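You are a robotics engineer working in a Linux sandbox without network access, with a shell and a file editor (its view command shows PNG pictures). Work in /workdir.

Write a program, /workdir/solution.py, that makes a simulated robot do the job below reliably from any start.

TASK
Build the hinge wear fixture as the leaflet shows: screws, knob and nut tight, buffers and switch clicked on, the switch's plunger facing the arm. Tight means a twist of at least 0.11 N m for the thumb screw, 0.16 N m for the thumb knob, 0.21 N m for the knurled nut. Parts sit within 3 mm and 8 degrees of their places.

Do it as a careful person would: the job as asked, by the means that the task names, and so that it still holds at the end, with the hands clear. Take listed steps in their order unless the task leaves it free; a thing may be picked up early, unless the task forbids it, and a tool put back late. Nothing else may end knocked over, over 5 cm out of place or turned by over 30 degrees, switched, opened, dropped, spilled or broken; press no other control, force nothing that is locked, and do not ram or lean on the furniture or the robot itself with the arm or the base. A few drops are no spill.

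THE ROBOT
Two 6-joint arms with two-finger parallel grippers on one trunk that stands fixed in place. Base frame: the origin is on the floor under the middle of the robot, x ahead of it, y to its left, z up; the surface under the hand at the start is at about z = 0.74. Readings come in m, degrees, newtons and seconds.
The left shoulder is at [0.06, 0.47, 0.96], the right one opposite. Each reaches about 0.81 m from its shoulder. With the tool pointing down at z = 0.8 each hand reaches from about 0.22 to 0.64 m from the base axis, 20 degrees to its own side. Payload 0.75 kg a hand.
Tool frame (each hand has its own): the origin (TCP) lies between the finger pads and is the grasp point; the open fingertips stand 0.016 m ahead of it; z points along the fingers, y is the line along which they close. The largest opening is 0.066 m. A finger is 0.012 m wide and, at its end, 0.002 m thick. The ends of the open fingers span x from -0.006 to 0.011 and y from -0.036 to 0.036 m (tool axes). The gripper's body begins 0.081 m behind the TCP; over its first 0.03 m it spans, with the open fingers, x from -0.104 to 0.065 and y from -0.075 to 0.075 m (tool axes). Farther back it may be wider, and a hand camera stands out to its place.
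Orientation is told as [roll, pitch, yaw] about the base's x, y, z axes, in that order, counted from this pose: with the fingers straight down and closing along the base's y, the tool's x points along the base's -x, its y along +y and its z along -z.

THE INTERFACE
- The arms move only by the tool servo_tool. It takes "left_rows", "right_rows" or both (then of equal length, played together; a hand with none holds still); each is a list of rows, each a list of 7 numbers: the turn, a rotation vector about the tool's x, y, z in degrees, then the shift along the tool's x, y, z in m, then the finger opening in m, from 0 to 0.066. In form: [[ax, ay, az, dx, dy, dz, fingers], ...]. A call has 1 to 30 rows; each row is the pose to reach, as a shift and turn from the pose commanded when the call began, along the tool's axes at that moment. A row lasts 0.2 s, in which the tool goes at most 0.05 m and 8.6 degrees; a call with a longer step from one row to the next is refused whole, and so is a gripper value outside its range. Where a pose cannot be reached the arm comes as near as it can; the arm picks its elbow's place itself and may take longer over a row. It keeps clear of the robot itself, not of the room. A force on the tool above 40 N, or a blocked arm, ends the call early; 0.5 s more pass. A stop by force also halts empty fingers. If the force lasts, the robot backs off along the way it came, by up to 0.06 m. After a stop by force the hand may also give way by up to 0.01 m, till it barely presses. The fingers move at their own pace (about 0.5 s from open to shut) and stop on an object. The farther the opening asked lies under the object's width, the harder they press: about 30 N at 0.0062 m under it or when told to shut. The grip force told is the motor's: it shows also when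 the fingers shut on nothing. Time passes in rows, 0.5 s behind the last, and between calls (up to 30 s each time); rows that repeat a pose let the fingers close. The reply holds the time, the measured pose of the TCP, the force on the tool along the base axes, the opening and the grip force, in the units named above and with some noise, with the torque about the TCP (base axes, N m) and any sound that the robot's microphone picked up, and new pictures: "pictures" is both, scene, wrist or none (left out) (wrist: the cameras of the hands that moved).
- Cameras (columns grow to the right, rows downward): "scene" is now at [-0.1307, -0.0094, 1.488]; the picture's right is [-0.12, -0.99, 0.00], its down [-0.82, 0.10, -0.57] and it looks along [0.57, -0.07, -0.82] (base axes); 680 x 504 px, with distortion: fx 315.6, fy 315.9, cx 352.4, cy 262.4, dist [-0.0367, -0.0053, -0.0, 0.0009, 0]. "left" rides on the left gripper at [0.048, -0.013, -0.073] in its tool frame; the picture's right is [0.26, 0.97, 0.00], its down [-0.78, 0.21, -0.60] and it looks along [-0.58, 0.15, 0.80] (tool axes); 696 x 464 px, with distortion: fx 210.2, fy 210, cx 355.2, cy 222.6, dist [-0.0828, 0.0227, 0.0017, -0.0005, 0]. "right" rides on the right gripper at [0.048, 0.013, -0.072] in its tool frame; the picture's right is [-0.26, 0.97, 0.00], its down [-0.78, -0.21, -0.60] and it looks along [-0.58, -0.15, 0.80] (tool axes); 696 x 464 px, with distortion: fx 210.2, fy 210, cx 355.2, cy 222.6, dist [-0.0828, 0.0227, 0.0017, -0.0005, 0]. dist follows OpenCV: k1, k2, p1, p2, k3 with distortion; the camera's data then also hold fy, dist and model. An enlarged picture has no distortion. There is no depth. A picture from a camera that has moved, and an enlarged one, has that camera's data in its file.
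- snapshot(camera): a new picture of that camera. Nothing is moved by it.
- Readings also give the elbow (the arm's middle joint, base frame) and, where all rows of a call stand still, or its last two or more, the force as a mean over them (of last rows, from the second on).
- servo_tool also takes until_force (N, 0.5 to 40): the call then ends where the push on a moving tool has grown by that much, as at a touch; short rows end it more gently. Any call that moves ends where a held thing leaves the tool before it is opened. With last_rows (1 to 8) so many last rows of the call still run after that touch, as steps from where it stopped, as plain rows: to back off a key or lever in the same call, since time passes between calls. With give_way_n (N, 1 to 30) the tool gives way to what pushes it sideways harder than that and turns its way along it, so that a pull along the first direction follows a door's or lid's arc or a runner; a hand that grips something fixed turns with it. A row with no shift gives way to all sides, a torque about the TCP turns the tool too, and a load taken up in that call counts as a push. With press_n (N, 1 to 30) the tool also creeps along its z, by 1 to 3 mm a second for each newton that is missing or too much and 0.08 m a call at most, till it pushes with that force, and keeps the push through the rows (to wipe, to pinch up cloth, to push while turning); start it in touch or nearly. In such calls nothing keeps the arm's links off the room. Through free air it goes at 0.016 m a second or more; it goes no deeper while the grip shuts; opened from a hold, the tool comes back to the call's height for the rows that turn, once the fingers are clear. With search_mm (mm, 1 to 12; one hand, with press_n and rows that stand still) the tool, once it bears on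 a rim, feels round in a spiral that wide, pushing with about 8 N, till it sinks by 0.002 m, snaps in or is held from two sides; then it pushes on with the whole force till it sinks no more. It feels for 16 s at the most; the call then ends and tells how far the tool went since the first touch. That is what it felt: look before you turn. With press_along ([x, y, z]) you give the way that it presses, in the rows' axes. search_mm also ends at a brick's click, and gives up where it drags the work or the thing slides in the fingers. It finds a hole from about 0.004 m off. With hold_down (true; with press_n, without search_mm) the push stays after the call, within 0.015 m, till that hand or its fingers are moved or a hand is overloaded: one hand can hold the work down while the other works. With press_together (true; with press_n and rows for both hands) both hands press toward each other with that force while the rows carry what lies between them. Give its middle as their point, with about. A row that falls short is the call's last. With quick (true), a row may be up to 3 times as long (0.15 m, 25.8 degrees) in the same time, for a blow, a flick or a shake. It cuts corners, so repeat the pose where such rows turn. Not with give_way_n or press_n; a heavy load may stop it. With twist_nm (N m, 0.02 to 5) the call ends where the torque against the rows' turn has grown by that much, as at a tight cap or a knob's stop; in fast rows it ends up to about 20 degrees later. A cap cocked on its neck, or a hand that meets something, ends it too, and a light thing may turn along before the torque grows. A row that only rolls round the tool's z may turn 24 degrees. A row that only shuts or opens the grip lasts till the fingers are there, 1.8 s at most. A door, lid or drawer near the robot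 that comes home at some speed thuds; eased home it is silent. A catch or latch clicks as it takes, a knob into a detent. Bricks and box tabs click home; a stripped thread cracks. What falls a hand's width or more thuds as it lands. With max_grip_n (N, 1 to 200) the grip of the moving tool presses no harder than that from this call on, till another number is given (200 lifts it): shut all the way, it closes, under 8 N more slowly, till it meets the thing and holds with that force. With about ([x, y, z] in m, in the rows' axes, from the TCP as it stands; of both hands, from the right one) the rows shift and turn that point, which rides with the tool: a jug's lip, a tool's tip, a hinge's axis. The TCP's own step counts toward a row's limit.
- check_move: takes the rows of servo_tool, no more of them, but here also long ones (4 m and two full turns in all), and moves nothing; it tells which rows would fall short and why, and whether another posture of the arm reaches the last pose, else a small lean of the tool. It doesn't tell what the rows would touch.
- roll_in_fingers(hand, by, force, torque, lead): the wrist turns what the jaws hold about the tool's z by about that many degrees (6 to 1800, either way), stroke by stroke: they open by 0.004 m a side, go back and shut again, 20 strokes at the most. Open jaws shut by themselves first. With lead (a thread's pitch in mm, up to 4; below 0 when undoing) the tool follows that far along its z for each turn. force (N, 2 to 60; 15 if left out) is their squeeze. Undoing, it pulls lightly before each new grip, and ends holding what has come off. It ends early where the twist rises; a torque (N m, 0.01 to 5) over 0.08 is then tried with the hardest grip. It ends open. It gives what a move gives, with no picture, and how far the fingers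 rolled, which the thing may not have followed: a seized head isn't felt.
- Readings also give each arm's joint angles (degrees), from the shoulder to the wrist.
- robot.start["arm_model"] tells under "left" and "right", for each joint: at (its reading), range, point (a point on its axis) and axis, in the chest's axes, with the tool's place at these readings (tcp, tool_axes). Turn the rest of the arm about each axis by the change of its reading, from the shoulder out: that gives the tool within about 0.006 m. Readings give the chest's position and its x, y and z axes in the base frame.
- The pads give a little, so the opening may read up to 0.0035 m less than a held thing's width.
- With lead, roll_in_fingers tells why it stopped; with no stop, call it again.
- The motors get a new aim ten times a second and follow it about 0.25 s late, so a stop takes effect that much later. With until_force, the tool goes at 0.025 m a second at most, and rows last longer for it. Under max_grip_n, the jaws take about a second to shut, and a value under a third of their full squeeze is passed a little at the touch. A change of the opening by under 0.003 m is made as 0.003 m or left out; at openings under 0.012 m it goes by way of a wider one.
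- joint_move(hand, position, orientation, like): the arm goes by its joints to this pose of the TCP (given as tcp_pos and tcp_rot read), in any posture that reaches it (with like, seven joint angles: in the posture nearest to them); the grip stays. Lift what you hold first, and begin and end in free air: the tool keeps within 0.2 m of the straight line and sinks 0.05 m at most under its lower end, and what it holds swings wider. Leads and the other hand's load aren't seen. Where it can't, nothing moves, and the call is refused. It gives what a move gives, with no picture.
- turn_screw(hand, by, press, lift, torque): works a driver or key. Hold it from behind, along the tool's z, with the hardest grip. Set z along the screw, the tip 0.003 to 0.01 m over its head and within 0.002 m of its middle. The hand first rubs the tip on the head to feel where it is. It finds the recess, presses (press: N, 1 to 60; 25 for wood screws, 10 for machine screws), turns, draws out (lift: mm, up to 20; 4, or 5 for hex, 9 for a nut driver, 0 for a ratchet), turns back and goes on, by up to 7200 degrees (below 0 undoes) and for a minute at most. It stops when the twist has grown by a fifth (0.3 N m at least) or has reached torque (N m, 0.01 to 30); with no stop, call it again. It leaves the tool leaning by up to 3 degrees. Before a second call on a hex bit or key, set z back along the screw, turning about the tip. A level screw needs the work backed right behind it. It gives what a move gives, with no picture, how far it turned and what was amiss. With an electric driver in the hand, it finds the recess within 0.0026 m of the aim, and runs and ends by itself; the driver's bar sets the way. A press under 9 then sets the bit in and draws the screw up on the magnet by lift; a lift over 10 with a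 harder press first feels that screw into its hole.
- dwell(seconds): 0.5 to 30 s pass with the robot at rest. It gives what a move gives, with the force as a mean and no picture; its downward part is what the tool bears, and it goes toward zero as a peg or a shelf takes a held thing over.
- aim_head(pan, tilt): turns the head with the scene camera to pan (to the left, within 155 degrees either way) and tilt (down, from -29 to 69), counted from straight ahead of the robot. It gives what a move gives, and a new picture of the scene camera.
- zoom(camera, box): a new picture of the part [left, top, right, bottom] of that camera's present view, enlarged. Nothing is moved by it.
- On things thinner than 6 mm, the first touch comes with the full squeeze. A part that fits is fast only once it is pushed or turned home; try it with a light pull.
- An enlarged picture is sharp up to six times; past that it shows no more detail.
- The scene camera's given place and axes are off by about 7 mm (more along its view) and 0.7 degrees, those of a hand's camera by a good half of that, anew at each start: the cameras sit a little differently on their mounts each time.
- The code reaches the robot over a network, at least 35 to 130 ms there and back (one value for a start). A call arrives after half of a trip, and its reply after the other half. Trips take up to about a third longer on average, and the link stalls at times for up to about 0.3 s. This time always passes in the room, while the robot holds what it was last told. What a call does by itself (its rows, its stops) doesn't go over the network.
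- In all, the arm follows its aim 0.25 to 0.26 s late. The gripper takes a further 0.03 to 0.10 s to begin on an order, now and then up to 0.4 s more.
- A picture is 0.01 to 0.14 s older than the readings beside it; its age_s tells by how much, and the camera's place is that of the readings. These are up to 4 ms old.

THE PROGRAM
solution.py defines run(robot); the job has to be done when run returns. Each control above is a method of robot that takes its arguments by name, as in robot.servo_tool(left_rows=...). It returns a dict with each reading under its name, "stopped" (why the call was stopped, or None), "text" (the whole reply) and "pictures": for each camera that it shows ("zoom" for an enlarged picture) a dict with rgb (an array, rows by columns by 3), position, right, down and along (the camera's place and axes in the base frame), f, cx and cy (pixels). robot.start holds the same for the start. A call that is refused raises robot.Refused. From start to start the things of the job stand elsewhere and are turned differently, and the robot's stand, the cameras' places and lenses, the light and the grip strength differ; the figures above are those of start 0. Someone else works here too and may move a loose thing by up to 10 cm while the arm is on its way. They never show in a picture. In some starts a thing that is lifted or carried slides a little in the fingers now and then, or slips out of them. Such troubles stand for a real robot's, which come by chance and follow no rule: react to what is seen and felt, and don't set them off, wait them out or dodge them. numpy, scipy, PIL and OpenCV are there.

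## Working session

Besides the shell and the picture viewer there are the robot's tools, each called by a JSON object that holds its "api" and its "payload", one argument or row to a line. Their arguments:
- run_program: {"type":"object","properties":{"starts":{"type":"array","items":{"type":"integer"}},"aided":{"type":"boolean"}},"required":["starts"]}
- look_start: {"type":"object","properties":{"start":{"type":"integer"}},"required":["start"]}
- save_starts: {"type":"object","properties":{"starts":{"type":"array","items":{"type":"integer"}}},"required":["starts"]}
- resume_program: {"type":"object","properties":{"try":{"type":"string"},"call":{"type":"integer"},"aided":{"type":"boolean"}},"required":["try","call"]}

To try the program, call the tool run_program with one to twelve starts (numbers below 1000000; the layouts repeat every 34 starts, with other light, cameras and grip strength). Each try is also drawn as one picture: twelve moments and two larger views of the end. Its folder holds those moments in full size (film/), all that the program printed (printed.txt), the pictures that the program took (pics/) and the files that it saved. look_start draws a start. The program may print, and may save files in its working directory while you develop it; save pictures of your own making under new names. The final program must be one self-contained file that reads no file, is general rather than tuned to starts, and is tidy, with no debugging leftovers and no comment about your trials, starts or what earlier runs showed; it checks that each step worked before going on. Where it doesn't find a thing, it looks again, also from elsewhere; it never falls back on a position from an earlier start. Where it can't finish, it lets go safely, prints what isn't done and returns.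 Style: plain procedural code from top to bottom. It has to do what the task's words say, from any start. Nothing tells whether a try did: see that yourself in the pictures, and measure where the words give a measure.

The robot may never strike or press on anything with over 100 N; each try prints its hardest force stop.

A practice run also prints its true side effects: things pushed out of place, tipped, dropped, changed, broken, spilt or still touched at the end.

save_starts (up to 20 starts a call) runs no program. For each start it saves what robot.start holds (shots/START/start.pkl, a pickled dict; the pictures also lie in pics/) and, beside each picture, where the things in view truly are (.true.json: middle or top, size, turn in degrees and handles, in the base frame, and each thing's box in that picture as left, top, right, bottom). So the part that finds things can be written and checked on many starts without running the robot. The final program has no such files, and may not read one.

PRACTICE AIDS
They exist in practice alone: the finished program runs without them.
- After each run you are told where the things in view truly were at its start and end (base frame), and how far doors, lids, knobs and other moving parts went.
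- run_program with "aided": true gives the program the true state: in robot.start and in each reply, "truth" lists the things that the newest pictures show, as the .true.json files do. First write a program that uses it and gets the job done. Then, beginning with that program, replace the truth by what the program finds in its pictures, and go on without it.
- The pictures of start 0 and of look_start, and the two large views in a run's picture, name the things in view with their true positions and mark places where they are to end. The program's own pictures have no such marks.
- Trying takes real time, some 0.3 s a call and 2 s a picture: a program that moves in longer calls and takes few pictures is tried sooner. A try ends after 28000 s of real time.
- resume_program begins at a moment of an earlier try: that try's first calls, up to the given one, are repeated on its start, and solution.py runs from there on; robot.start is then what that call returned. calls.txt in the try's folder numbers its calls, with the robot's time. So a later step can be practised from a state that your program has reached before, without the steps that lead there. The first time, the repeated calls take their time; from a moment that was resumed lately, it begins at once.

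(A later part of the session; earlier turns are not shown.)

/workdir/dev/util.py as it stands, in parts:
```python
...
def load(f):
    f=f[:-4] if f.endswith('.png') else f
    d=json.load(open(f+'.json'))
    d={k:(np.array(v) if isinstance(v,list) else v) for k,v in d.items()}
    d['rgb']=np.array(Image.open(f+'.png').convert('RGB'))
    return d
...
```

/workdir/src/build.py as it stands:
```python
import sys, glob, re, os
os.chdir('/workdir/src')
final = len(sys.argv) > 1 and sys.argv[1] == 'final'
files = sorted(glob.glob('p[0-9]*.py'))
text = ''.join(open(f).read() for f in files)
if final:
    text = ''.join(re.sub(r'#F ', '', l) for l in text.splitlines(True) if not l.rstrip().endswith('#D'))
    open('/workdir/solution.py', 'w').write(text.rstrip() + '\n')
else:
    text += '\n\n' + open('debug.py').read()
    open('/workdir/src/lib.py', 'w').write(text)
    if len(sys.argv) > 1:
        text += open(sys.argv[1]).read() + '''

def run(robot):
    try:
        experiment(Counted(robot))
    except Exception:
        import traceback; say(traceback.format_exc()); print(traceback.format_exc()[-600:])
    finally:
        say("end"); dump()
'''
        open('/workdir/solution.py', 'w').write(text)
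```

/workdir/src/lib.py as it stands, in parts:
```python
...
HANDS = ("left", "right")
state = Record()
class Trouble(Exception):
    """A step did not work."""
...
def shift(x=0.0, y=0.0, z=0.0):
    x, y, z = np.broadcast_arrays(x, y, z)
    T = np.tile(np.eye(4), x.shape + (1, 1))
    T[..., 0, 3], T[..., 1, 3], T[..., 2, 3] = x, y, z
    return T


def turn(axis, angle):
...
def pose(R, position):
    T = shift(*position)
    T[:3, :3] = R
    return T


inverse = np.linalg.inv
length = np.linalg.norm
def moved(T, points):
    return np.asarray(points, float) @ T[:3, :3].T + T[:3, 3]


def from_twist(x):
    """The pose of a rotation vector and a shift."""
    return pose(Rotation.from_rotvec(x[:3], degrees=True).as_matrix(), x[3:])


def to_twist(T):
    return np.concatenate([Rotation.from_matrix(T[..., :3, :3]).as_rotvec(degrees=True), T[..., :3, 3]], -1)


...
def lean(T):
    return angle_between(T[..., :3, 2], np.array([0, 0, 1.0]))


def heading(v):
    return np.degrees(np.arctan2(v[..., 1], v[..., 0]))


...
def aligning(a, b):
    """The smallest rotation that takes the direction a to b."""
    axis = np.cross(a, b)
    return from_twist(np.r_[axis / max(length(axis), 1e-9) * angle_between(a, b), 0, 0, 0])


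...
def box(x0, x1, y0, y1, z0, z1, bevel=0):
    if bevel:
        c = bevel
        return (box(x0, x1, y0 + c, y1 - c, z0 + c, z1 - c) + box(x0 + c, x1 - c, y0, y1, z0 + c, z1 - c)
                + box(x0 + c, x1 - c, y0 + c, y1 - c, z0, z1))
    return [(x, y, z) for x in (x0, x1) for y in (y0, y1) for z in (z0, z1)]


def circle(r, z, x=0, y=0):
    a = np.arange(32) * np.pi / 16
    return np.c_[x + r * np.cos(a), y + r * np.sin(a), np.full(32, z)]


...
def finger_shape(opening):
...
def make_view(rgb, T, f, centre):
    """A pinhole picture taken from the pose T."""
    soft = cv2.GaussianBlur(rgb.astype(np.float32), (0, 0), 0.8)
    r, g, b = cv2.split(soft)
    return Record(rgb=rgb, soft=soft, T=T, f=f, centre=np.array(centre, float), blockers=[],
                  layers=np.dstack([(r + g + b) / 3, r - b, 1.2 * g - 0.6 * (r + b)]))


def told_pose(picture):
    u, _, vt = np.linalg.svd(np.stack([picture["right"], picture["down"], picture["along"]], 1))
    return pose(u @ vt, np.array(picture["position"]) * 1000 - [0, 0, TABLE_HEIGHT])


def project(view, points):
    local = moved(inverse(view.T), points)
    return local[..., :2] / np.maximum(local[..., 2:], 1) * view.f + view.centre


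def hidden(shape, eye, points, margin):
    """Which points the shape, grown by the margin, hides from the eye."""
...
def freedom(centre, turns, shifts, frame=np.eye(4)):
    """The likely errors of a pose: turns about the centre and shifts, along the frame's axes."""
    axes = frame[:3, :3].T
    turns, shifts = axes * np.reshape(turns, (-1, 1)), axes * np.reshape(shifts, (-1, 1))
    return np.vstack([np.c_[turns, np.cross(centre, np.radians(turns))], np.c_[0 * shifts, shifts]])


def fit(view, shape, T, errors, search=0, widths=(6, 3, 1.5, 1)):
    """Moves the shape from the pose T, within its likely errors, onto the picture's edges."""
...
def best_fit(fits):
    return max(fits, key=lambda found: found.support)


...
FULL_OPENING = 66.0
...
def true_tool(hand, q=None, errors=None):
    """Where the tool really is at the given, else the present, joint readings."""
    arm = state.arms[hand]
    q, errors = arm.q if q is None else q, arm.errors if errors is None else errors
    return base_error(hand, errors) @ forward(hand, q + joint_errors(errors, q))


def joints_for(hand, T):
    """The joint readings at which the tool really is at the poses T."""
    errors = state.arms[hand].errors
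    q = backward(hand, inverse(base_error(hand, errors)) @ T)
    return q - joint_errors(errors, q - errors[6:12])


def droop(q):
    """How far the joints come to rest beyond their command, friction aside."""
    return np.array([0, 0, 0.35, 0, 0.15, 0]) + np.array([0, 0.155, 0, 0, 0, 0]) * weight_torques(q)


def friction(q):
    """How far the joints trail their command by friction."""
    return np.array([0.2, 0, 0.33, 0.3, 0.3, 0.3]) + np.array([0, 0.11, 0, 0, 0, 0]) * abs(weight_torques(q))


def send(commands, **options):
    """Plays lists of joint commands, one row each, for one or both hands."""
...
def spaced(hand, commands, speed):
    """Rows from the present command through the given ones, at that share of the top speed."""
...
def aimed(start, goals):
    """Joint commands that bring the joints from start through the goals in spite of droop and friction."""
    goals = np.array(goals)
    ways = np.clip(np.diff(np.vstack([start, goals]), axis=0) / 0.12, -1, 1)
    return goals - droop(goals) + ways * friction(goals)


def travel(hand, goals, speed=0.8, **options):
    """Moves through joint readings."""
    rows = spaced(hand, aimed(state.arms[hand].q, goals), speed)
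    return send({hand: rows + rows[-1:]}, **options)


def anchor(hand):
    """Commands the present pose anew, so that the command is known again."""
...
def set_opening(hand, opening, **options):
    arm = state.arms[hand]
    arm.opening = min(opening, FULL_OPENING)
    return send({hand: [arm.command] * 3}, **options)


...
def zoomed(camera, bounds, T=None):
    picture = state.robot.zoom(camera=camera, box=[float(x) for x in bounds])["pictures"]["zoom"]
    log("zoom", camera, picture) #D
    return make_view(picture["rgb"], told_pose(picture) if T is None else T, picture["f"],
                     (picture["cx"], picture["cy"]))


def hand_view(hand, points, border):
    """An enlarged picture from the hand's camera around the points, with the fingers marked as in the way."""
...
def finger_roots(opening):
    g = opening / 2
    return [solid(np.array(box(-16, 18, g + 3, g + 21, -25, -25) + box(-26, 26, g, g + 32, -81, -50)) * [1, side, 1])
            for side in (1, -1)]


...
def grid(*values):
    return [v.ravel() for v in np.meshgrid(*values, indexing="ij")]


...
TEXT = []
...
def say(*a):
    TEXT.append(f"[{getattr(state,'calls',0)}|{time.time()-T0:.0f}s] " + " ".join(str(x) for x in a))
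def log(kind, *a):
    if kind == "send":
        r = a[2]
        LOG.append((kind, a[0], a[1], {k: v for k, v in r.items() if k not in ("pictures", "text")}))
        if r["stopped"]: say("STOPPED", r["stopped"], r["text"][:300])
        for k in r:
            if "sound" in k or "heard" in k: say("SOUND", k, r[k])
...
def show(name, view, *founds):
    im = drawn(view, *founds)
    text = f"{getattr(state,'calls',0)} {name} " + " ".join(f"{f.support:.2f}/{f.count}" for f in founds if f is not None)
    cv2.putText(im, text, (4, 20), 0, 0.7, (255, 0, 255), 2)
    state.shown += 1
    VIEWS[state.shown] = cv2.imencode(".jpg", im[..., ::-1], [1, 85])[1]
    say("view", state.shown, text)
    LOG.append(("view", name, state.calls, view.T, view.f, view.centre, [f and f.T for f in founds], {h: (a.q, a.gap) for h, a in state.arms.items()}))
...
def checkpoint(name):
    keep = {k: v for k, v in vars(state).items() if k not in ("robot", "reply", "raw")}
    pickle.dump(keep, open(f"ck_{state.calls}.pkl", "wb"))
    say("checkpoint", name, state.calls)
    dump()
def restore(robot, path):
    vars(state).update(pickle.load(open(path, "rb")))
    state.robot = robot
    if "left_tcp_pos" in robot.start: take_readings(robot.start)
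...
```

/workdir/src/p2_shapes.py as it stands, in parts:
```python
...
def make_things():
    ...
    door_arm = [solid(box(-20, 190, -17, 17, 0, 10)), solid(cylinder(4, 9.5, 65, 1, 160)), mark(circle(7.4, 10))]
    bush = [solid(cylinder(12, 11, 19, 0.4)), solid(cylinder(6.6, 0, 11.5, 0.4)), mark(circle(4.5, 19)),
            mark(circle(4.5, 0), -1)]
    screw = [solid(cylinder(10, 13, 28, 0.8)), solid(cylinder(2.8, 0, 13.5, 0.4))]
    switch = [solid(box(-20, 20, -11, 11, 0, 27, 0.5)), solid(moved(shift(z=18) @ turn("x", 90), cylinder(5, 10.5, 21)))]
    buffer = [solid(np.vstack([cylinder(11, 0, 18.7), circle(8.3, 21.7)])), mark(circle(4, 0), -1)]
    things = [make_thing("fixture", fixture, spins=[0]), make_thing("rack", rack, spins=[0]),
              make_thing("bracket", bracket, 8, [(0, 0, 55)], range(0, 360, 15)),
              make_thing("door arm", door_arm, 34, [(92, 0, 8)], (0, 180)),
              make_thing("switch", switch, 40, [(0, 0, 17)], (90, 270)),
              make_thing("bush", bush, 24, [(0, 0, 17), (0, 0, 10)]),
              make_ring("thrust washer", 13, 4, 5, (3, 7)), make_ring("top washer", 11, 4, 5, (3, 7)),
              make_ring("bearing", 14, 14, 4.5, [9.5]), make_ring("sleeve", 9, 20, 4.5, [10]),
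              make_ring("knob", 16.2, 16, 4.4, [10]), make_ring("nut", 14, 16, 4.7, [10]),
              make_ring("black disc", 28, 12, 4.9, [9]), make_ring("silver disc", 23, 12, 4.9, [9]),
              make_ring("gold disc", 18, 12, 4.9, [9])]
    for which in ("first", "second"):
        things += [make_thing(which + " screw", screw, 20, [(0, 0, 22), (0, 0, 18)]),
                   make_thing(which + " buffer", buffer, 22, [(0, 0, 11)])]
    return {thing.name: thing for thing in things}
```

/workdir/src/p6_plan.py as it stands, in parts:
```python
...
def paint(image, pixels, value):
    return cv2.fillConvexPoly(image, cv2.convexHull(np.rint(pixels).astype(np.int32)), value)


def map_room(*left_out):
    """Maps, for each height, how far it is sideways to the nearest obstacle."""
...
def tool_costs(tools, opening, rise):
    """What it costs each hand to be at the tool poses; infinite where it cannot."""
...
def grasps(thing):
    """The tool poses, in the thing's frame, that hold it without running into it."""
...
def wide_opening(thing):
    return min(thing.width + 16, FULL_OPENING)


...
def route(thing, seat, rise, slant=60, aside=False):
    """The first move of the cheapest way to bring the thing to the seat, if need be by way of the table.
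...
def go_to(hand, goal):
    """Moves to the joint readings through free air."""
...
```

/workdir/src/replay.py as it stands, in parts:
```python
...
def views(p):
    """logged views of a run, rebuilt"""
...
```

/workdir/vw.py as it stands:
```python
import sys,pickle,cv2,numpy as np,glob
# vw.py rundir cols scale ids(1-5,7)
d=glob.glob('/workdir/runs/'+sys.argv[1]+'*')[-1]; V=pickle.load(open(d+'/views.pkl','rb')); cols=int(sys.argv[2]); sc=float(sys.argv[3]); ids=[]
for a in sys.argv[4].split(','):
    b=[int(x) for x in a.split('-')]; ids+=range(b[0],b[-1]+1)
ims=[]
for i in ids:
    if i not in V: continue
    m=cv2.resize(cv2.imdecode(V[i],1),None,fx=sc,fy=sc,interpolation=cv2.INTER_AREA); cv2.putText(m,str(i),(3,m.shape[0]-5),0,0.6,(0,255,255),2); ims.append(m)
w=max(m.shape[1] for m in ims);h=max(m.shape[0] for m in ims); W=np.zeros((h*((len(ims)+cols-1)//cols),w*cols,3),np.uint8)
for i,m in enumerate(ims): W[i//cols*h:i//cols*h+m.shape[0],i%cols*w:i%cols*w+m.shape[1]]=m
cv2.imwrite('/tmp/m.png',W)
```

```bash
cd /workdir/src; cat > p7_handle.py <<'E'
# ------------------------------------------------------------------------------------- handling

def centre(thing):
    return moved(thing.T, thing.middle)


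def tidied(thing, T):
    """The pose with an even thing's top up, and a round one's y axis level."""
    if thing.even and lean(T) > 90:
        T = T @ shift(z=thing.height) @ turn("y", 180)
    if min(lean(T), 180 - lean(T)) < 6:
        middle = moved(T, thing.middle)
        T = shift(*middle) @ aligning(T[:3, 2], np.array([0, 0, np.sign(T[2, 2])])) @ shift(*-middle) @ T
    elif thing.round:
        T = T @ turn("z", heading(T[2, :2]))
    return T


def in_the_way(*left_out):
    return [(thing.shape, thing.T, 1.0) for thing in state.things.values()
            if thing.T is not None and not any(thing is other for other in left_out)]


def pixels_per_mm(view, point):
    return view.f / length(point - view.T[:3, 3])


def spot(hand, thing, slack):
    """Finds a loose thing within slack of its place in the hand's camera, and tells how it has to be moved."""
    view = hand_view(hand, moved(thing.T, thing.cloud), 2 * slack)
    view.blockers += in_the_way(thing)
    search = int(1.4 * slack * pixels_per_mm(view, centre(thing)))
    tip = 0.5 if min(lean(thing.T), 180 - lean(thing.T)) < 6 or abs(lean(thing.T) - 90) < 3 else 5
    found = best_fit([fit(view, thing.shape, shift(*centre(thing)) @ turn("z", yaw) @ shift(*-centre(thing)) @ thing.T,
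                          freedom(centre(thing), (tip, tip, 8), (slack, slack, 2)), search, (6, 4, 3, 2, 1.5, 1))
                      for yaw in ((0,) if thing.round and lean(thing.T) < 6 else (0, -6, 6))])
    show("spot " + thing.name, view, found) #D
    if found.support < 0.5:
        raise Trouble(f"the {thing.name} is not where it was")
    old, before = thing.T, centre(thing)
    new = tidied(thing, found.T)
    swing = aligning(old[:3, 2], new[:3, 2]) if thing.round else pose((new @ inverse(old))[:3, :3], (0, 0, 0))
    change = shift(*moved(new, thing.middle)) @ swing @ shift(*-before)
    thing.T = change @ old
    say("spot", centre(thing) - before, to_twist(swing)[:3]) #D
    return change


def line(hand, start, end, step=15):
    """The joint readings along a straight line between two tool poses."""
    twist = to_twist(inverse(start) @ end)
    shares = np.linspace(0, 1, int(length(twist[3:]) / step + length(twist[:3]) / 8) + 2)[1:]
    goals = joints_for(hand, np.array([start @ from_twist(twist * share) for share in shares]))
    if np.isnan(goals).any():
        raise Trouble("a place is out of reach")
    return goals


def slide(hand, T, speed=0.25, **options):
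    return travel(hand, line(hand, true_tool(hand), T), speed, **options)


def miss(hand, T):
    return moved(true_tool(hand), PAD) - moved(T, PAD)


def settle(hand, T, tolerance, run_up=10):
    """Comes down onto the tool pose, again from above while it misses sideways by more than the tolerance."""
    arm = state.arms[hand]
    goal, above = joints_for(hand, T), joints_for(hand, shift(z=run_up) @ T)
    way = np.where(abs(goal - above) > 0.2, np.sign(goal - above), 1)
    start = goal - way * np.maximum(abs(goal - above), [0.5, 0.2, 1, 1, 1, 1])
    trim = np.zeros(6)
    for attempt in range(5):
        offset = way * friction(goal) - droop(goal) + trim
        back = aimed(arm.q, [start])[0]
        send({hand: spaced(hand, [back], 0.3) + [back] + list(np.linspace(start, goal, 4)[1:] + offset) + [goal + offset]})
        say("settle", miss(hand, T), arm.q - goal) #D
        if length(miss(hand, T)[:2]) < tolerance * (1 + attempt / 5) and abs(miss(hand, T)[2]) < 2:
            break
        trim -= (arm.q - goal) * (0.8 if attempt == 0 else 0.5)
    return offset


def check_hold(hand, slack=1.5):
    """Measures how the held thing sits in the fingers."""
    arm = state.arms[hand]
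    thing, tool = arm.held, true_tool(hand)
    if abs(arm.gap - thing.width + 1.5) > 4:
        raise Trouble(f"the {thing.name} is not in the fingers")
    T = tool @ arm.grip
    view = hand_view(hand, moved(T, thing.cloud), 12)
    found, pad = Record(support=0), moved(tool, PAD)
    for pivot in (0, 0, -10, 10, -22, 22):
        if found.support < 0.75:
            errors = np.vstack([freedom(pad, (0.5, slack, 1), (slack, 0.4, slack), tool),
                                freedom(T[:3, 3], (0, 0, 5 * (len(thing.spins) > 2)), 0, T)])
            start = tool @ shift(*PAD) @ turn("y", pivot) @ shift(*-PAD) @ arm.grip
            found = best_fit([found, fit(view, thing.shape, start, errors, int(2 * slack * pixels_per_mm(view, pad)),
                                         (6, 4, 3, 2, 1.5, 1))])
            slack = 5
    show("hold " + thing.name, view, found) #D
    if found.support < 0.5:
        raise Trouble(f"the {thing.name} sits badly in the fingers")
    say("hold", "gap", round(arm.gap, 1), "turn", to_twist(inverse(tool) @ found.T @ inverse(arm.grip))[:3], "shift", moved(inverse(tool) @ found.T, thing.grips[0]) - moved(arm.grip, thing.grips[0])) #D
    arm.grip = inverse(tool) @ found.T


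def pick(hand, thing, tool):
    arm = state.arms[hand]
    arm.opening = FULL_OPENING
    go_to(hand, joints_for(hand, shift(z=45) @ tool))
    tool = spot(hand, thing, 12) @ tool
    slide(hand, shift(z=28) @ tool)
    tool = spot(hand, thing, 3) @ tool
    set_opening(hand, wide_opening(thing))
    settle(hand, tool, 1.5)
    grip = inverse(true_tool(hand)) @ thing.T
    arm.grip = shift(y=-moved(grip, thing.grips[0])[1]) @ grip
    set_opening(hand, 0)
    arm.held, thing.T = thing, None
    slide(hand, shift(z=40) @ tool)
    check_hold(hand)


def holding_pose(hand, place, planned):
    """The tool pose near the planned one that brings the held thing to the place."""
    arm = state.arms[hand]
    tools = place @ turn("z", np.arange(360.0) if arm.held.round else [0]) @ inverse(arm.grip)
    return tools[length(to_twist(inverse(planned) @ tools)[:, :3], axis=1).argmin()]


def let_go(hand, rise, spread=10):
    arm = state.arms[hand]
    arm.held.T = tidied(arm.held, true_tool(hand) @ arm.grip)
    set_opening(hand, arm.held.width + spread)
    arm.held = None
    slide(hand, shift(z=rise) @ true_tool(hand))


def put_down(hand, place, planned):
    thing = state.arms[hand].held
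    go_to(hand, joints_for(hand, shift(z=40) @ planned))
    check_hold(hand)
    tool = holding_pose(hand, place, planned)
    slide(hand, shift(z=8) @ tool)
    slide(hand, shift(z=-2) @ tool, 0.08)
    say("put down", miss(hand, tool)) #D
    let_go(hand, 40)
    thing.T = shift(z=place[2, 3] - thing.T[2, 3]) @ thing.T


def sight_seat(hand, base):
    """Measures where the fixture, and on it the base, lie from the hand as it stands."""
    arm, fixture = state.arms[hand], state.fixture
    held = [(arm.held.shape, true_tool(hand) @ arm.grip, 1.5)] if arm.held else []
    tip = moved(true_tool(hand), [0, 0, 60])
    view = hand_view(hand, tip + np.array(box(-70, 70, -70, 70, -20, 20)), 0)
    view.blockers += held + in_the_way(fixture)
    found = fit(view, fixture.shape, fixture.T, freedom(tip, (0.3, 0.3, 1), (3, 3, 2)), 25, (5, 3, 2, 1.5, 1))
    show("seat fixture", view, found) #D
    if found.support < 0.5:
        raise Trouble("the fixture is not where it was")
    say("fixture", moved(found.T @ inverse(fixture.T), tip) - tip, to_twist(found.T @ inverse(fixture.T))[:3]) #D
    move_fixture(found.T)
    if base is not fixture:
        view.blockers = view.blockers[:1] + held + in_the_way(fixture, base)
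        found = fit(view, base.shape, base.T, freedom(centre(base), (0.3, 0.3, 1), (1, 1, 0.3)), 0, (4, 3, 2, 1.5, 1))
        show("seat " + base.name, view, found) #D
        if found.support < 0.5:
            raise Trouble(f"the {base.name} is not where it was")
        say("base", moved(found.T @ inverse(base.T), tip) - tip, to_twist(found.T @ inverse(base.T))[:3]) #D
        base.T = found.T


def move_fixture(T):
    change = T @ inverse(state.fixture.T)
    for thing in state.things.values():
        if thing is state.fixture or thing.base is not None:
            thing.T = change @ thing.T


def viewing_pose(hand, entry, target):
    """A tool pose over the entry from which the held thing does not hide the target."""
    arm = state.arms[hand]
    bearing, distance = np.radians(grid(range(0, 360, 30), range(0, 61, 10))[0]), grid(range(12), range(0, 61, 10))[1]
    tools = shift(distance * np.cos(bearing), distance * np.sin(bearing), 14) @ entry
    costs = distance / 10 + tool_costs(tools, arm.gap, 0)[HANDS.index(hand)]
    fingers = finger_shape(arm.gap) + finger_roots(arm.gap)
    for k, tool in enumerate(tools):
        eye, points = arm.mount[:3, 3], moved(inverse(tool), target + circle(7, 0)[::4])
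        to_thing = inverse(arm.grip)
        costs[k] += 10 * np.mean(hidden(fingers, eye, points, 1)
                                 | hidden(arm.held.shape, moved(to_thing, eye), moved(to_thing, points), 1))
    return tools[costs.argmin()]


E
cat >> debug.py <<'E'
NAMES = {"hinge fixture": "fixture", "pin bracket": "bracket", "thrust bearing": "bearing", "flanged bush": "bush", "spacer sleeve": "sleeve",
         "black load disc": "black disc", "silver load disc": "silver disc", "gold load disc": "gold disc", "thumb knob": "knob", "knurled nut": "nut", "count switch": "switch"}
def truth_things(truth):
    out = {}
    for t in truth:
        name = NAMES.get(t["name"], t["name"])
        if name == "thumb screw": name = "second screw" if "first screw" in out else "first screw"
        if name not in state.things: continue
        th = state.things[name]
        T = shift(t["centre"][0] * 1000, t["centre"][1] * 1000, t["centre"][2] * 1000 - 740) @ turn("z", t["yaw"]) @ turn("y", t["tilt"]) @ shift(*-th.middle)
        if t["tilt"] == 0: T[2, 3] = t["foot_top_z"][0] * 1000 - 740
        out[name] = T
    return out
def scene_look(name, point, half=120):
    p = state.robot.snapshot(camera="scene")["pictures"]["scene"] if not hasattr(state, "scene") else None
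    if p: state.scene = make_view(p["rgb"], told_pose(p), p["f"], (p["cx"], p["cy"]))
    c = project(state.scene, np.array(point, float)); r = half * pixels_per_mm(state.scene, point)
    show(name, zoomed("scene", [c[0] - r, c[1] - r * .74, c[0] + r, c[1] + r * .74]))
def tell(r):
    say("  ->", r["stopped"], "|", " / ".join(l for l in r["text"].split("\n") if not any(k in l for k in ("_tcp", "angles", "elbow", "chest", "head pan")) and not l.startswith(state.quiet))[:700])
    return r
state.quiet = "right"
E
cat > x3.py <<'E'
def experiment(robot):
    restore(robot, "/workdir/runs/011_start0/ck_52.pkl")
    F = state.fixture
    state.things = make_things(); state.fixture = state.things["fixture"]
    truth = pickle.load(open("/workdir/runs/008_start0/log.pkl", "rb"))[2][2]["truth"]
    for n, T in truth_things(truth).items(): state.things[n].T = shift(4, 2, 0) @ T
    state.fixture.T = F
    th = state.things
    th["rack"].T = shift(374, 397, 0) @ turn("z", -90)
    th["first screw"].T = shift(503, 381, 10) @ turn("z", 200) @ turn("y", 90) @ shift(z=-14)
    th["second screw"].T = shift(306, 251, 10) @ turn("z", 55) @ turn("y", 90) @ shift(z=-14)
    th["first buffer"].T = shift(340, -168, 0); th["second buffer"].T = shift(367, -226, 0)
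    for t in th.values(): t.T = tidied(t, t.T)
    state.surroundings = np.zeros(MAP_SIZE[::-1], np.float32)
    paint(state.surroundings, np.array([[585, 0], [585, 80], [635, 262], [1040, 152], [1060, 0]]), 280)
    m = np.zeros(MAP_SIZE[::-1], np.uint8); m[:592, 115:1390] = 1
    state.spare = cv2.distanceTransform(m, cv2.DIST_L2, 3)
    for h in HANDS: anchor(h)
    checkpoint("mapped")
    seat = shift(-75, 0, 39.5)
    move = route(th["bracket"], state.fixture.T @ seat, 30)
    hand = move.hand; arm = state.arms[hand]
    pick(hand, th["bracket"], move.pick)
    checkpoint("picked")
    go_to(hand, joints_for(hand, shift(z=30) @ move.put))
    check_hold(hand)
    sight_seat(hand, state.fixture)
    tool = holding_pose(hand, state.fixture.T @ seat, move.put)
    settle(hand, shift(z=6) @ tool, 0.7)
    check_hold(hand)
    sight_seat(hand, state.fixture)
    tool = holding_pose(hand, state.fixture.T @ seat, move.put)
    offset = settle(hand, shift(z=6) @ tool, 0.7)
    for z in (4, 2, 0, -2, -4, -6):
        tell(send({hand: [joints_for(hand, shift(z=z) @ tool) + offset] * 2})); say(z, miss(hand, tool))
    check_hold(hand)
    let_go(hand, 50, 16)
    th["bracket"].base = state.fixture; th["bracket"].T = state.fixture.T @ seat
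    sight_seat(hand, th["bracket"])
    say(to_twist(inverse(state.fixture.T @ seat) @ th["bracket"].T))
    checkpoint("bracket")
E
python build.py x3.py; cat > /tmp/t.py <<'E'
import sys; sys.path.insert(0,'/workdir/src')
from lib import *; import lib
src=open('/workdir/src/x3.py').read()
src=src[:src.index('    for h in HANDS: anchor')]
exec(src,vars(lib)); lib.experiment(Record(start={}))
th=state.things; F=state.fixture.T
for n,seat,rise,sl in (("bracket",shift(-75,0,39.5),30,60),("first screw",shift(-123,20,35),30,60),("first screw",shift(-123,20,35),30,0),("second screw",shift(-123,-20,35),30,60),("thrust washer",shift(-75,0,43.5),100,60),("door arm",shift(-75,0,61.5),80,60),("switch",shift(20,52,48.6),30,60),("black disc",shift(85,0,71.6),75,60)):
    t=time.time()
    try: route(th[n],F@seat,rise,sl)
    except Trouble as e: say(e)
    print(TEXT[-1],round(time.time()-t,2),len(grasps(th[n])))
E
python /tmp/t.py
```

```text
[52|2s] route bracket left [559.05 531.     0.  ] tilt 30.0 30.0 costs [0.61 0.56 4.28] 1.51 380
[52|2s] route first screw left final tilt 30.0 60.0 costs [1.77 2.93 0.  ] 0.21 48
[52|3s] there is no way to take the first screw to its place 0.64 48
[52|3s] route second screw left final tilt 45.0 45.0 costs [1.81 1.29 0.  ] 0.21 48
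[52|3s] route thrust washer left final tilt 15.0 15.0 costs [0.14 0.14 0.  ] 0.19 48
[52|3s] route door arm right final tilt 30.0 30.0 costs [0.56 0.56 0.  ] 0.14 26
[52|3s] route switch right final tilt 30.0 30.0 costs [0.57 2.16 0.  ] 0.14 48
[52|3s] route black disc right final tilt 15.0 15.0 costs [0.14 0.14 0.  ] 0.17 24
```

```bash
cd /workdir/src; python - <<'E'
s=open('x3.py').read()
s=s.replace('''    move = route(th["bracket"], state.fixture.T @ seat, 30)
    hand = move.hand; arm = state.arms[hand]
    pick(hand, th["bracket"], move.pick)
''','''    while True:
        move = route(th["bracket"], state.fixture.T @ seat, 30)
        hand = move.hand; arm = state.arms[hand]
        pick(hand, th["bracket"], move.pick)
        if move.final: break
        put_down(hand, move.place, move.put)
''')
open('x3.py','w').write(s)
E
python build.py x3.py
```

```text
(no output)
```

{"api": "resume_program", "payload": {
  "try": "011_start0",
  "call": 52
}}

```text
start 0: the program ran to its end; ended at 187 s after 46 calls; force stops 0; side effects: none; picture: runs/013_start0/film.png
truly, at the start (base frame, m): hinge fixture middle [0.505, 0.0, 0.775], turned -90.0 degrees; pin bracket middle [0.723, 0.274, 0.782], turned 116.0 degrees; thrust washer middle [0.37, 0.395, 0.758], turned -90.0 degrees; thrust bearing middle [0.426, 0.203, 0.755], turned -131.0 degrees; door arm middle [0.347, 0.059, 0.772], turned -68.0 degrees; flanged bush middle [0.31, 0.323, 0.749], turned -44.0 degrees; spacer sleeve middle [0.36, 0.469, 0.75], turned 175.0 degrees; top washer middle [0.37, 0.335, 0.758], turned -90.0 degrees; black load disc middle [0.499, -0.228, 0.746], turned -46.0 degrees; silver load disc middle [0.471, -0.461, 0.746], turned -124.0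 degrees; gold load disc middle [0.32, -0.371, 0.746], turned 136.0 degrees; thumb screw middle [0.498, 0.379, 0.749], turned 20.0 degrees; thumb screw middle [0.301, 0.249, 0.749], turned -125.0 degrees; thumb knob middle [0.316, 0.196, 0.748], turned 75.0 degrees; knurled nut middle [0.319, -0.123, 0.748], turned -90.0 degrees; count switch middle [0.444, -0.362, 0.753], turned 4.0 degrees
truly, at the end (base frame, m): hinge fixture middle [0.505, 0.0, 0.775], turned -90.0 degrees; pin bracket middle [0.506, 0.097, 0.822], turned -90.0 degrees; thrust washer middle [0.37, 0.395, 0.758], turned -90.0 degrees; thrust bearing middle [0.426, 0.203, 0.755], turned -131.0 degrees; door arm middle [0.347, 0.059, 0.772], turned -68.0 degrees; flanged bush middle [0.31, 0.323, 0.749], turned -44.0 degrees; spacer sleeve middle [0.36, 0.469, 0.75], turned 175.0 degrees; top washer middle [0.37, 0.335, 0.758], turned -90.0 degrees; black load disc middle [0.499, -0.228, 0.746], turned -46.0 degrees; silver load disc middle [0.471, -0.461, 0.746], turned -124.0 degrees; gold load disc middle [0.32, -0.371, 0.746], turned 136.0 degrees; thumb screw middle [0.498, 0.379, 0.749], turned 20.0 degrees; thumb screw middle [0.301, 0.249, 0.749], turned -125.0 degrees; thumb knob middle [0.316, 0.196, 0.748], turned 75.0 degrees; knurled nut middle [0.319, -0.123, 0.748], turned -90.0 degrees; count switch middle [0.444, -0.362, 0.753], turned 4.0 degrees
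```

```bash
cd /workdir; cut -c1-220 runs/013_start0/say.txt; python vw.py 013 4 0.62 40-70; python - <<'E'
import pickle
print(pickle.load(open('/workdir/runs/013_start0/views.pkl','rb')).keys())
E
```

```text
[54|3s] checkpoint mapped 54
[54|5s] route bracket left [559.05 531.     0.  ] tilt 30.0 30.0 costs [0.61 0.56 4.28]
[56|10s] view 23 56 spot bracket 0.96/349
[56|10s] spot [ 2.08 -0.39 -1.89] [ 0.   -0.   -0.36]
[58|12s] view 24 58 spot bracket 0.96/383
[58|12s] spot [0.46 0.09 0.5 ] [ 0.   -0.    0.02]
[60|14s] settle [ 0.3   1.2  -0.59] [ 0.04 -0.02  0.18  0.25 -0.24 -0.05]
[63|19s] view 25 63 hold bracket 0.95/292
[63|19s] hold gap 7.2 turn [ 0.8  -0.96  0.39] shift [-0.92  0.47 -0.19]
[65|26s] view 26 65 hold bracket 0.94/299
[65|26s] hold gap 7.2 turn [-0.    0.02  0.02] shift [-0.13  0.05  0.24]
[67|29s] put down [ 0.66  1.11 -1.54]
[69|32s] route bracket left final tilt 15.0 15.0 costs [0.14 0.14 0.  ]
[71|36s] view 27 71 spot bracket 0.97/390
[71|36s] spot [ 0.26  2.88 -0.63] [-0.    0.   -0.03]
[73|38s] view 28 73 spot bracket 0.91/308
[73|38s] spot [ 0.1  -0.06  0.5 ] [-0.   -0.   -0.04]
[75|40s] settle [1.3  1.05 0.31] [ 0.1  -0.12  0.12  0.06 -0.48 -0.13]
[76|41s] settle [ 0.24 -0.8  -0.17] [-0.14  0.09 -0.12  0.11  0.1  -0.3 ]
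[79|46s] view 29 79 hold bracket 0.90/292
[79|46s] hold gap 7.2 turn [-0.21 -0.35 -0.15] shift [ 0.07 -0.27 -0.2 ]
[79|46s] checkpoint picked 79
[81|52s] view 30 81 hold bracket 0.94/287
[81|52s] hold gap 7.2 turn [-0.17  0.18 -0.29] shift [ 0.31 -0.02 -0.57]
[82|53s] view 31 82 seat fixture 0.93/419
[82|53s] fixture [ 0.14 -0.1   0.27] [0.   0.06 0.03]
[83|54s] settle [-0.24  0.77 -2.61] [ 0.11  0.27 -0.08 -0.23  0.12  0.21]
[84|56s] settle [-0.45  0.   -0.3 ] [-0.05 -0.09  0.25  0.08 -0.17 -0.07]
[85|57s] view 32 85 hold bracket 0.93/287
[85|57s] hold gap 7.2 turn [-0.02  0.06  0.07] shift [-0.09  0.    0.24]
[86|58s] view 33 86 seat fixture 0.94/426
[86|58s] fixture [-0.21 -0.21  0.2 ] [-0.05  0.02 -0.07]
[87|60s] settle [ 0.07  0.59 -4.94] [ 0.07  0.29  0.4  -0.03 -0.62 -0.36]
[88|62s] settle [-0.63  0.34  1.11] [ 0.1  -0.16  0.02 -0.41  0.22  0.35]
[89|63s]   -> None | time: 176.7 / left_force: [1.0, -1.6, 1.4] / left_wrist_torque: [0.06, 0.28, 0.05] / left_finger_gap: 0.0072 / left_finger_force: 30.2 / left joints allow a turn about the tool's z of: [40.0, -300.0]
[89|63s] 4 [-0.64  0.59  5.28]
[90|64s]   -> None | time: 177.8 / left_force: [-0.5, 0.2, 1.0] / left_wrist_torque: [0.0, 0.21, 0.05] / left_finger_gap: 0.0072 / left_finger_force: 29.6 / left joints allow a turn about the tool's z of: [40.0, -300.0]
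[90|64s] 2 [-0.1   1.38  2.31]
[91|65s]   -> None | time: 178.8 / left_force: [0.2, -2.4, 2.1] / left_wrist_torque: [0.07, 0.21, 0.06] / left_finger_gap: 0.0072 / left_finger_force: 29.9 / left joints allow a turn about the tool's z of: [40.0, -300.0]
[91|65s] 0 [0.3  1.03 1.92]
[92|66s]   -> None | time: 179.9 / left_force: [1.2, -0.9, 2.2] / left_wrist_torque: [0.07, 0.25, 0.09] / left_finger_gap: 0.0072 / left_finger_force: 30.3 / left joints allow a turn about the tool's z of: [40.0, -300.0]
[92|66s] -2 [-0.05  0.74  1.05]
[93|68s]   -> None | time: 180.9 / left_force: [-2.8, 2.8, 3.5] / left_wrist_torque: [0.06, 0.29, 0.05] / left_finger_gap: 0.0072 / left_finger_force: 30.3 / left joints allow a turn about the tool's z of: [40.0, -300.0]
[93|68s] -4 [ 0.61  0.73 -0.38]
[94|69s]   -> None | time: 182.0 / left_force: [-0.5, -0.1, 7.0] / left_wrist_torque: [0.07, 0.27, 0.03] / left_finger_gap: 0.0072 / left_finger_force: 29.8 / left joints allow a turn about the tool's z of: [40.0, -300.0
[94|69s] -6 [ 0.72  0.66 -0.42]
[95|70s] view 34 95 hold bracket 0.93/285
[95|70s] hold gap 7.2 turn [-0.09 -0.38 -0.17] shift [ 0.19 -0.06 -0.29]
[98|73s] view 35 98 seat fixture 0.96/510
[98|73s] fixture [ 0.01  0.37 -0.36] [0.01 0.03 0.01]
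[98|73s] view 36 98 seat bracket 0.98/163
[98|73s] base [0.53 0.46 0.02] [0.04 0.01 0.37]
[98|73s] [-0.01  0.04  0.37 -0.44  0.53  0.03]
[98|73s] checkpoint bracket 98
[98|73s] end
dict_keys([23, 24, 25, 26, 27, 28, 29, 30, 31, 32, 33, 34, 35, 36])Traceback (most recent call last):
  File "/workdir/vw.py", line 10, in <module>
    w=max(m.shape[1] for m in ims);h=max(m.shape[0] for m in ims); W=np.zeros((h*((len(ims)+cols-1)//cols),w*cols,3),np.uint8)
ValueError: max() iterable argument is empty
```

```bash
cd /workdir; python vw.py 013 3 0.8 23,25,27,30,33,36
```

```text
(no output)
```

View /tmp/m.png

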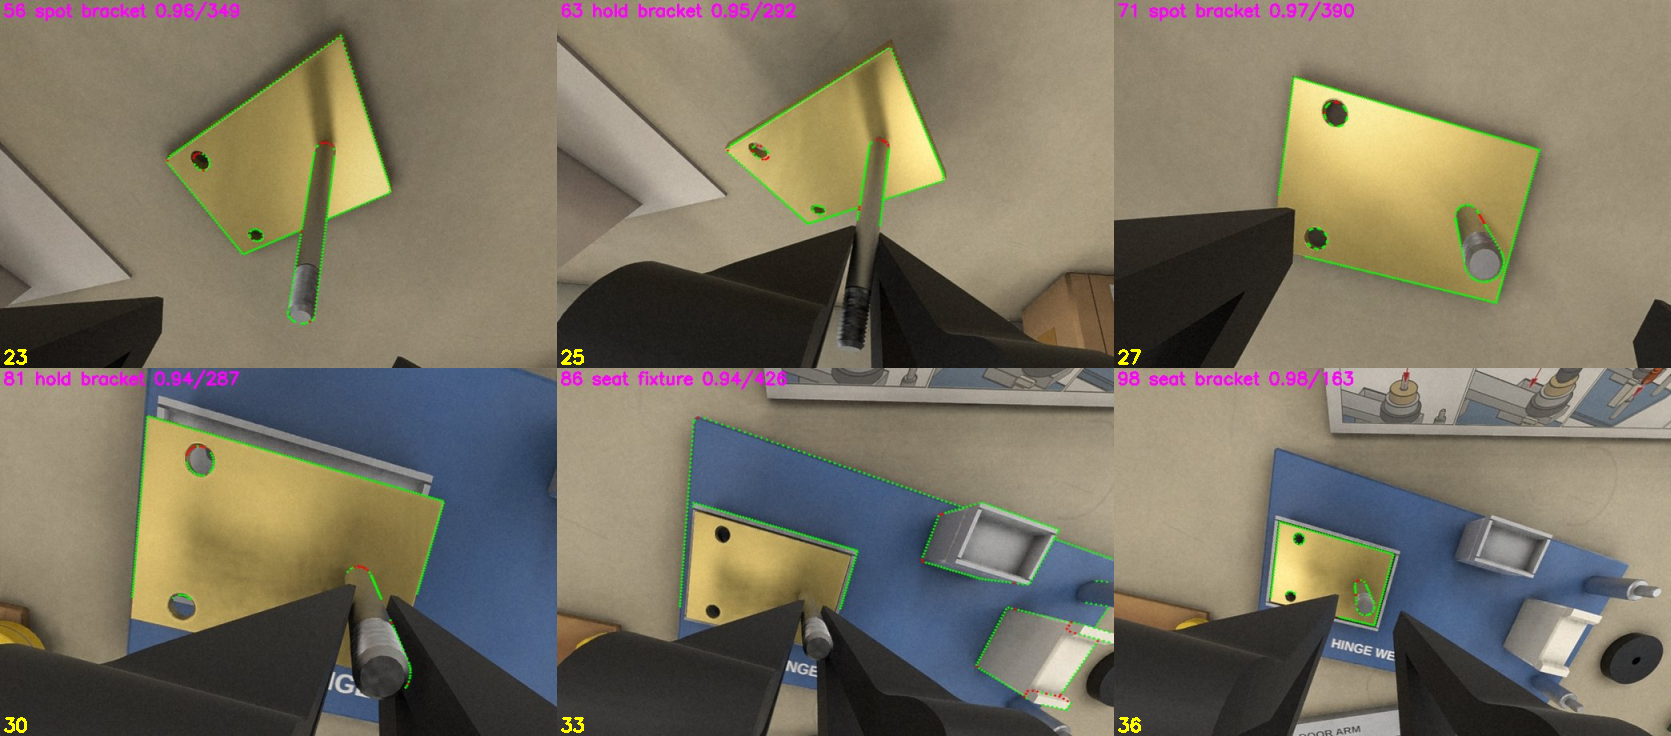

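```bash
cd /workdir/src; python - <<'E'
s=open('p7_handle.py').read()
s=s.replace("    trim = np.zeros(6)\n","").replace("droop(goal) + trim","droop(goal) + arm.trim").replace("        trim -= (arm.q - goal) * (0.8 if attempt == 0 else 0.5)\n","        arm.trim -= (arm.q - goal) * 0.6\n")
s=s.replace("    arm.opening = FULL_OPENING\n    go_to","    arm.opening, arm.trim = FULL_OPENING, np.zeros(6)\n    go_to")
s=s.replace("    arm.held, thing.T = thing, None\n","    arm.held, arm.trim, thing.T = thing, np.zeros(6), None\n")
open('p7_handle.py','w').write(s)
E
cat >> debug.py <<'E'
def resume(robot, run, call):
    import glob
    restore(robot, glob.glob(f"/workdir/runs/{run}_*/ck_{call}.pkl")[0]); state.shown = 0
    fresh = make_things()
    for n, t in state.things.items():
        for k, v in vars(fresh[n]).items():
            if k not in ("T", "base"): setattr(t, k, v)
    return state.things
def bring(thing, seat, rise, slant=60):
    while True:
        move = route(thing, seat, rise, slant)
        pick(move.hand, thing, move.pick)
        if move.final: return move
        put_down(move.hand, move.place, move.put)
def aim(move, base, seat, depth):
    hand = move.hand; arm = state.arms[hand]
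    map_room()
    entry = shift(z=depth) @ holding_pose(hand, base.T @ seat, move.put)
    go_to(hand, joints_for(hand, shift(z=20) @ viewing_pose(hand, entry, moved(base.T @ seat, [0, 0, depth]))))
    slide(hand, shift(z=-20) @ true_tool(hand))
    check_hold(hand)
    sight_seat(hand, base)
    tool = holding_pose(hand, base.T @ seat, move.put)
    slide(hand, shift(z=depth + 14) @ tool)
    return tool, settle(hand, shift(z=depth + 4) @ tool, 0.6)
def steps(hand, tool, offset, zs):
    for z in zs:
        r = send({hand: [joints_for(hand, shift(z=z) @ tool) + offset] * 2}); say(z, miss(hand, tool), r[hand + "_force"], r[hand + "_wrist_torque"])
E
cat > x4.py <<'E'
def experiment(robot):
    th = resume(robot, "013", 98)
    screw, base, seat = th["second screw"], th["bracket"], shift(-48, -20, -9)
    move = bring(screw, base.T @ seat, 35)
    hand = move.hand; arm = state.arms[hand]
    checkpoint("picked")
    tool, offset = aim(move, base, seat, 13)
    check_hold(hand)
    checkpoint("aimed")
    steps(hand, tool, offset, (14, 11, 8, 5, 2, -2, -6))
    check_hold(hand)
    scene_look("in", moved(base.T @ seat, [0, 0, 15]), 50)
    checkpoint("in")
    let_go(hand, 35)
    scene_look("free", moved(base.T @ seat, [0, 0, 15]), 50)
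    show("free", hand_view(hand, moved(screw.T, screw.cloud), 15))
    say(moved(inverse(base.T @ seat) @ screw.T, [0, 0, 0]))
    checkpoint("free")
E
python build.py x4.py
```

```text
(no output)
```

{"api": "resume_program", "payload": {
  "try": "013_start0",
  "call": 98
}}

```text
start 0: the program ran to its end; ended at 236 s after 34 calls; force stops 0; side effects: none; picture: runs/014_start0/film.png
truly, at the start (base frame, m): hinge fixture middle [0.505, 0.0, 0.775], turned -90.0 degrees; pin bracket middle [0.723, 0.274, 0.782], turned 116.0 degrees; thrust washer middle [0.37, 0.395, 0.758], turned -90.0 degrees; thrust bearing middle [0.426, 0.203, 0.755], turned -131.0 degrees; door arm middle [0.347, 0.059, 0.772], turned -68.0 degrees; flanged bush middle [0.31, 0.323, 0.749], turned -44.0 degrees; spacer sleeve middle [0.36, 0.469, 0.75], turned 175.0 degrees; top washer middle [0.37, 0.335, 0.758], turned -90.0 degrees; black load disc middle [0.499, -0.228, 0.746], turned -46.0 degrees; silver load disc middle [0.471, -0.461, 0.746], turned -124.0 degrees; gold load disc middle [0.32, -0.371, 0.746], turned 136.0 degrees; thumb screw middle [0.498, 0.379, 0.749], turned 20.0 degrees; thumb screw middle [0.301, 0.249, 0.749], turned -125.0 degrees; thumb knob middle [0.316, 0.196, 0.748], turned 75.0 degrees; knurled nut middle [0.319, -0.123, 0.748], turned -90.0 degrees; count switch middle [0.444, -0.362, 0.753], turned 4.0 degrees
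truly, at the end (base frame, m): hinge fixture middle [0.505, 0.0, 0.775], turned -90.0 degrees; pin bracket middle [0.506, 0.097, 0.822], turned -90.0 degrees; thrust washer middle [0.37, 0.395, 0.758], turned -90.0 degrees; thrust bearing middle [0.426, 0.203, 0.755], turned -131.0 degrees; door arm middle [0.347, 0.059, 0.772], turned -68.0 degrees; flanged bush middle [0.31, 0.323, 0.749], turned -44.0 degrees; spacer sleeve middle [0.36, 0.469, 0.75], turned 175.0 degrees; top washer middle [0.37, 0.335, 0.758], turned -90.0 degrees; black load disc middle [0.499, -0.228, 0.746], turned -46.0 degrees; silver load disc middle [0.471, -0.461, 0.746], turned -124.0 degrees; gold load disc middle [0.32, -0.371, 0.746], turned 136.0 degrees; thumb screw middle [0.498, 0.379, 0.749], turned 20.0 degrees; thumb screw middle [0.442, 0.01, 0.766], turned 92.0 degrees; thumb knob middle [0.316, 0.196, 0.748], turned 75.0 degrees; knurled nut middle [0.319, -0.123, 0.748], turned -90.0 degrees; count switch middle [0.444, -0.362, 0.753], turned 4.0 degrees
```

```bash
cd /workdir; cut -c1-220 runs/014_start0/say.txt; python vw.py 014 4 0.62 1-20
```

```text
[98|46s] route second screw left final tilt 45.0 45.0 costs [2.14 1.37 0.  ]
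[100|49s] view 1 100 spot second screw 0.80/164
[100|49s] spot [-2.33 -2.56 -2.4 ] [ 0.31 -0.21  1.12]
[102|51s] view 2 102 spot second screw 0.69/133
[102|51s] spot [0.35 0.14 0.89] [-0.05  0.03  0.81]
[104|52s] settle [2.51 0.39 0.23] [-0.   -0.25 -0.09  0.17 -0.47  0.08]
[105|53s] settle [0.33 0.47 0.39] [ 0.09 -0.08  0.02  0.05  0.02  0.08]
[108|56s] view 3 108 hold second screw 0.79/67
[108|56s] hold gap 17.5 turn [-0.04 -0.89 -0.06] shift [-1.43  0.36  1.97]
[108|56s] checkpoint picked 108
[112|63s] view 4 112 hold second screw 0.64/77
[112|63s] hold gap 17.5 turn [-0.06 21.81 -0.1 ] shift [0.2  0.64 3.28]
[113|64s] view 5 113 seat fixture 0.98/252
[113|64s] fixture [ 1.21 -0.21 -0.28] [-0.23 -0.13  0.01]
[113|64s] view 6 113 seat bracket 1.00/192
[113|64s] base [-0.1  -0.4   0.02] [ 0.03  0.1  -0.06]
[115|69s] settle [1.83 1.67 0.81] [ 0.07 -0.23  0.13  0.49 -0.29  0.29]
[116|71s] settle [-0.8   0.32 -1.63] [-0.04  0.05  0.22  0.07 -0.13  0.01]
[117|73s] settle [ 0.4  -0.2   0.68] [ 0.02  0.05 -0.21 -0.03  0.16 -0.09]
[118|73s] view 7 118 hold second screw 0.69/74
[118|73s] hold gap 17.5 turn [-0.12  2.54 -0.06] shift [-0.68  0.32  1.19]
[118|73s] checkpoint aimed 118
[119|74s] 14 [ 0.3   0.39 13.8 ] [-2.5, -0.1, 3.9] [0.01, 0.24, -0.08]
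[120|75s] 11 [ 0.5   0.14 11.49] [0.7, -1.4, 3.4] [0.05, 0.21, -0.05]
[121|76s] 8 [0.2  0.65 9.37] [0.9, -1.2, 2.8] [0.07, 0.18, -0.06]
[122|77s] 5 [-0.27  0.85  6.25] [-3.1, 2.8, 6.2] [0.19, 0.21, -0.12]
[123|78s] 2 [0.33 0.5  6.19] [-0.6, 2.0, 9.1] [0.2, 0.2, -0.12]
[124|80s] -2 [0.86 0.36 6.03] [-6.0, 4.5, 13.0] [0.28, 0.25, -0.14]
[125|81s] -6 [ 1.44 -0.22  5.84] [-3.1, 5.7, 16.9] [0.31, 0.34, -0.1]
[126|82s] view 8 126 hold second screw 0.68/78
[126|82s] hold gap 17.5 turn [ 0.01 -8.95 -0.07] shift [ 0.15 -0.12 -1.18]
[128|84s] view 9 128 in 
[128|84s] checkpoint in 128
[131|88s] view 10 131 free 
[132|89s] view 11 132 free 
[132|89s] [-0.99  1.92  5.67]
[132|89s] checkpoint free 132
[132|89s] end
```

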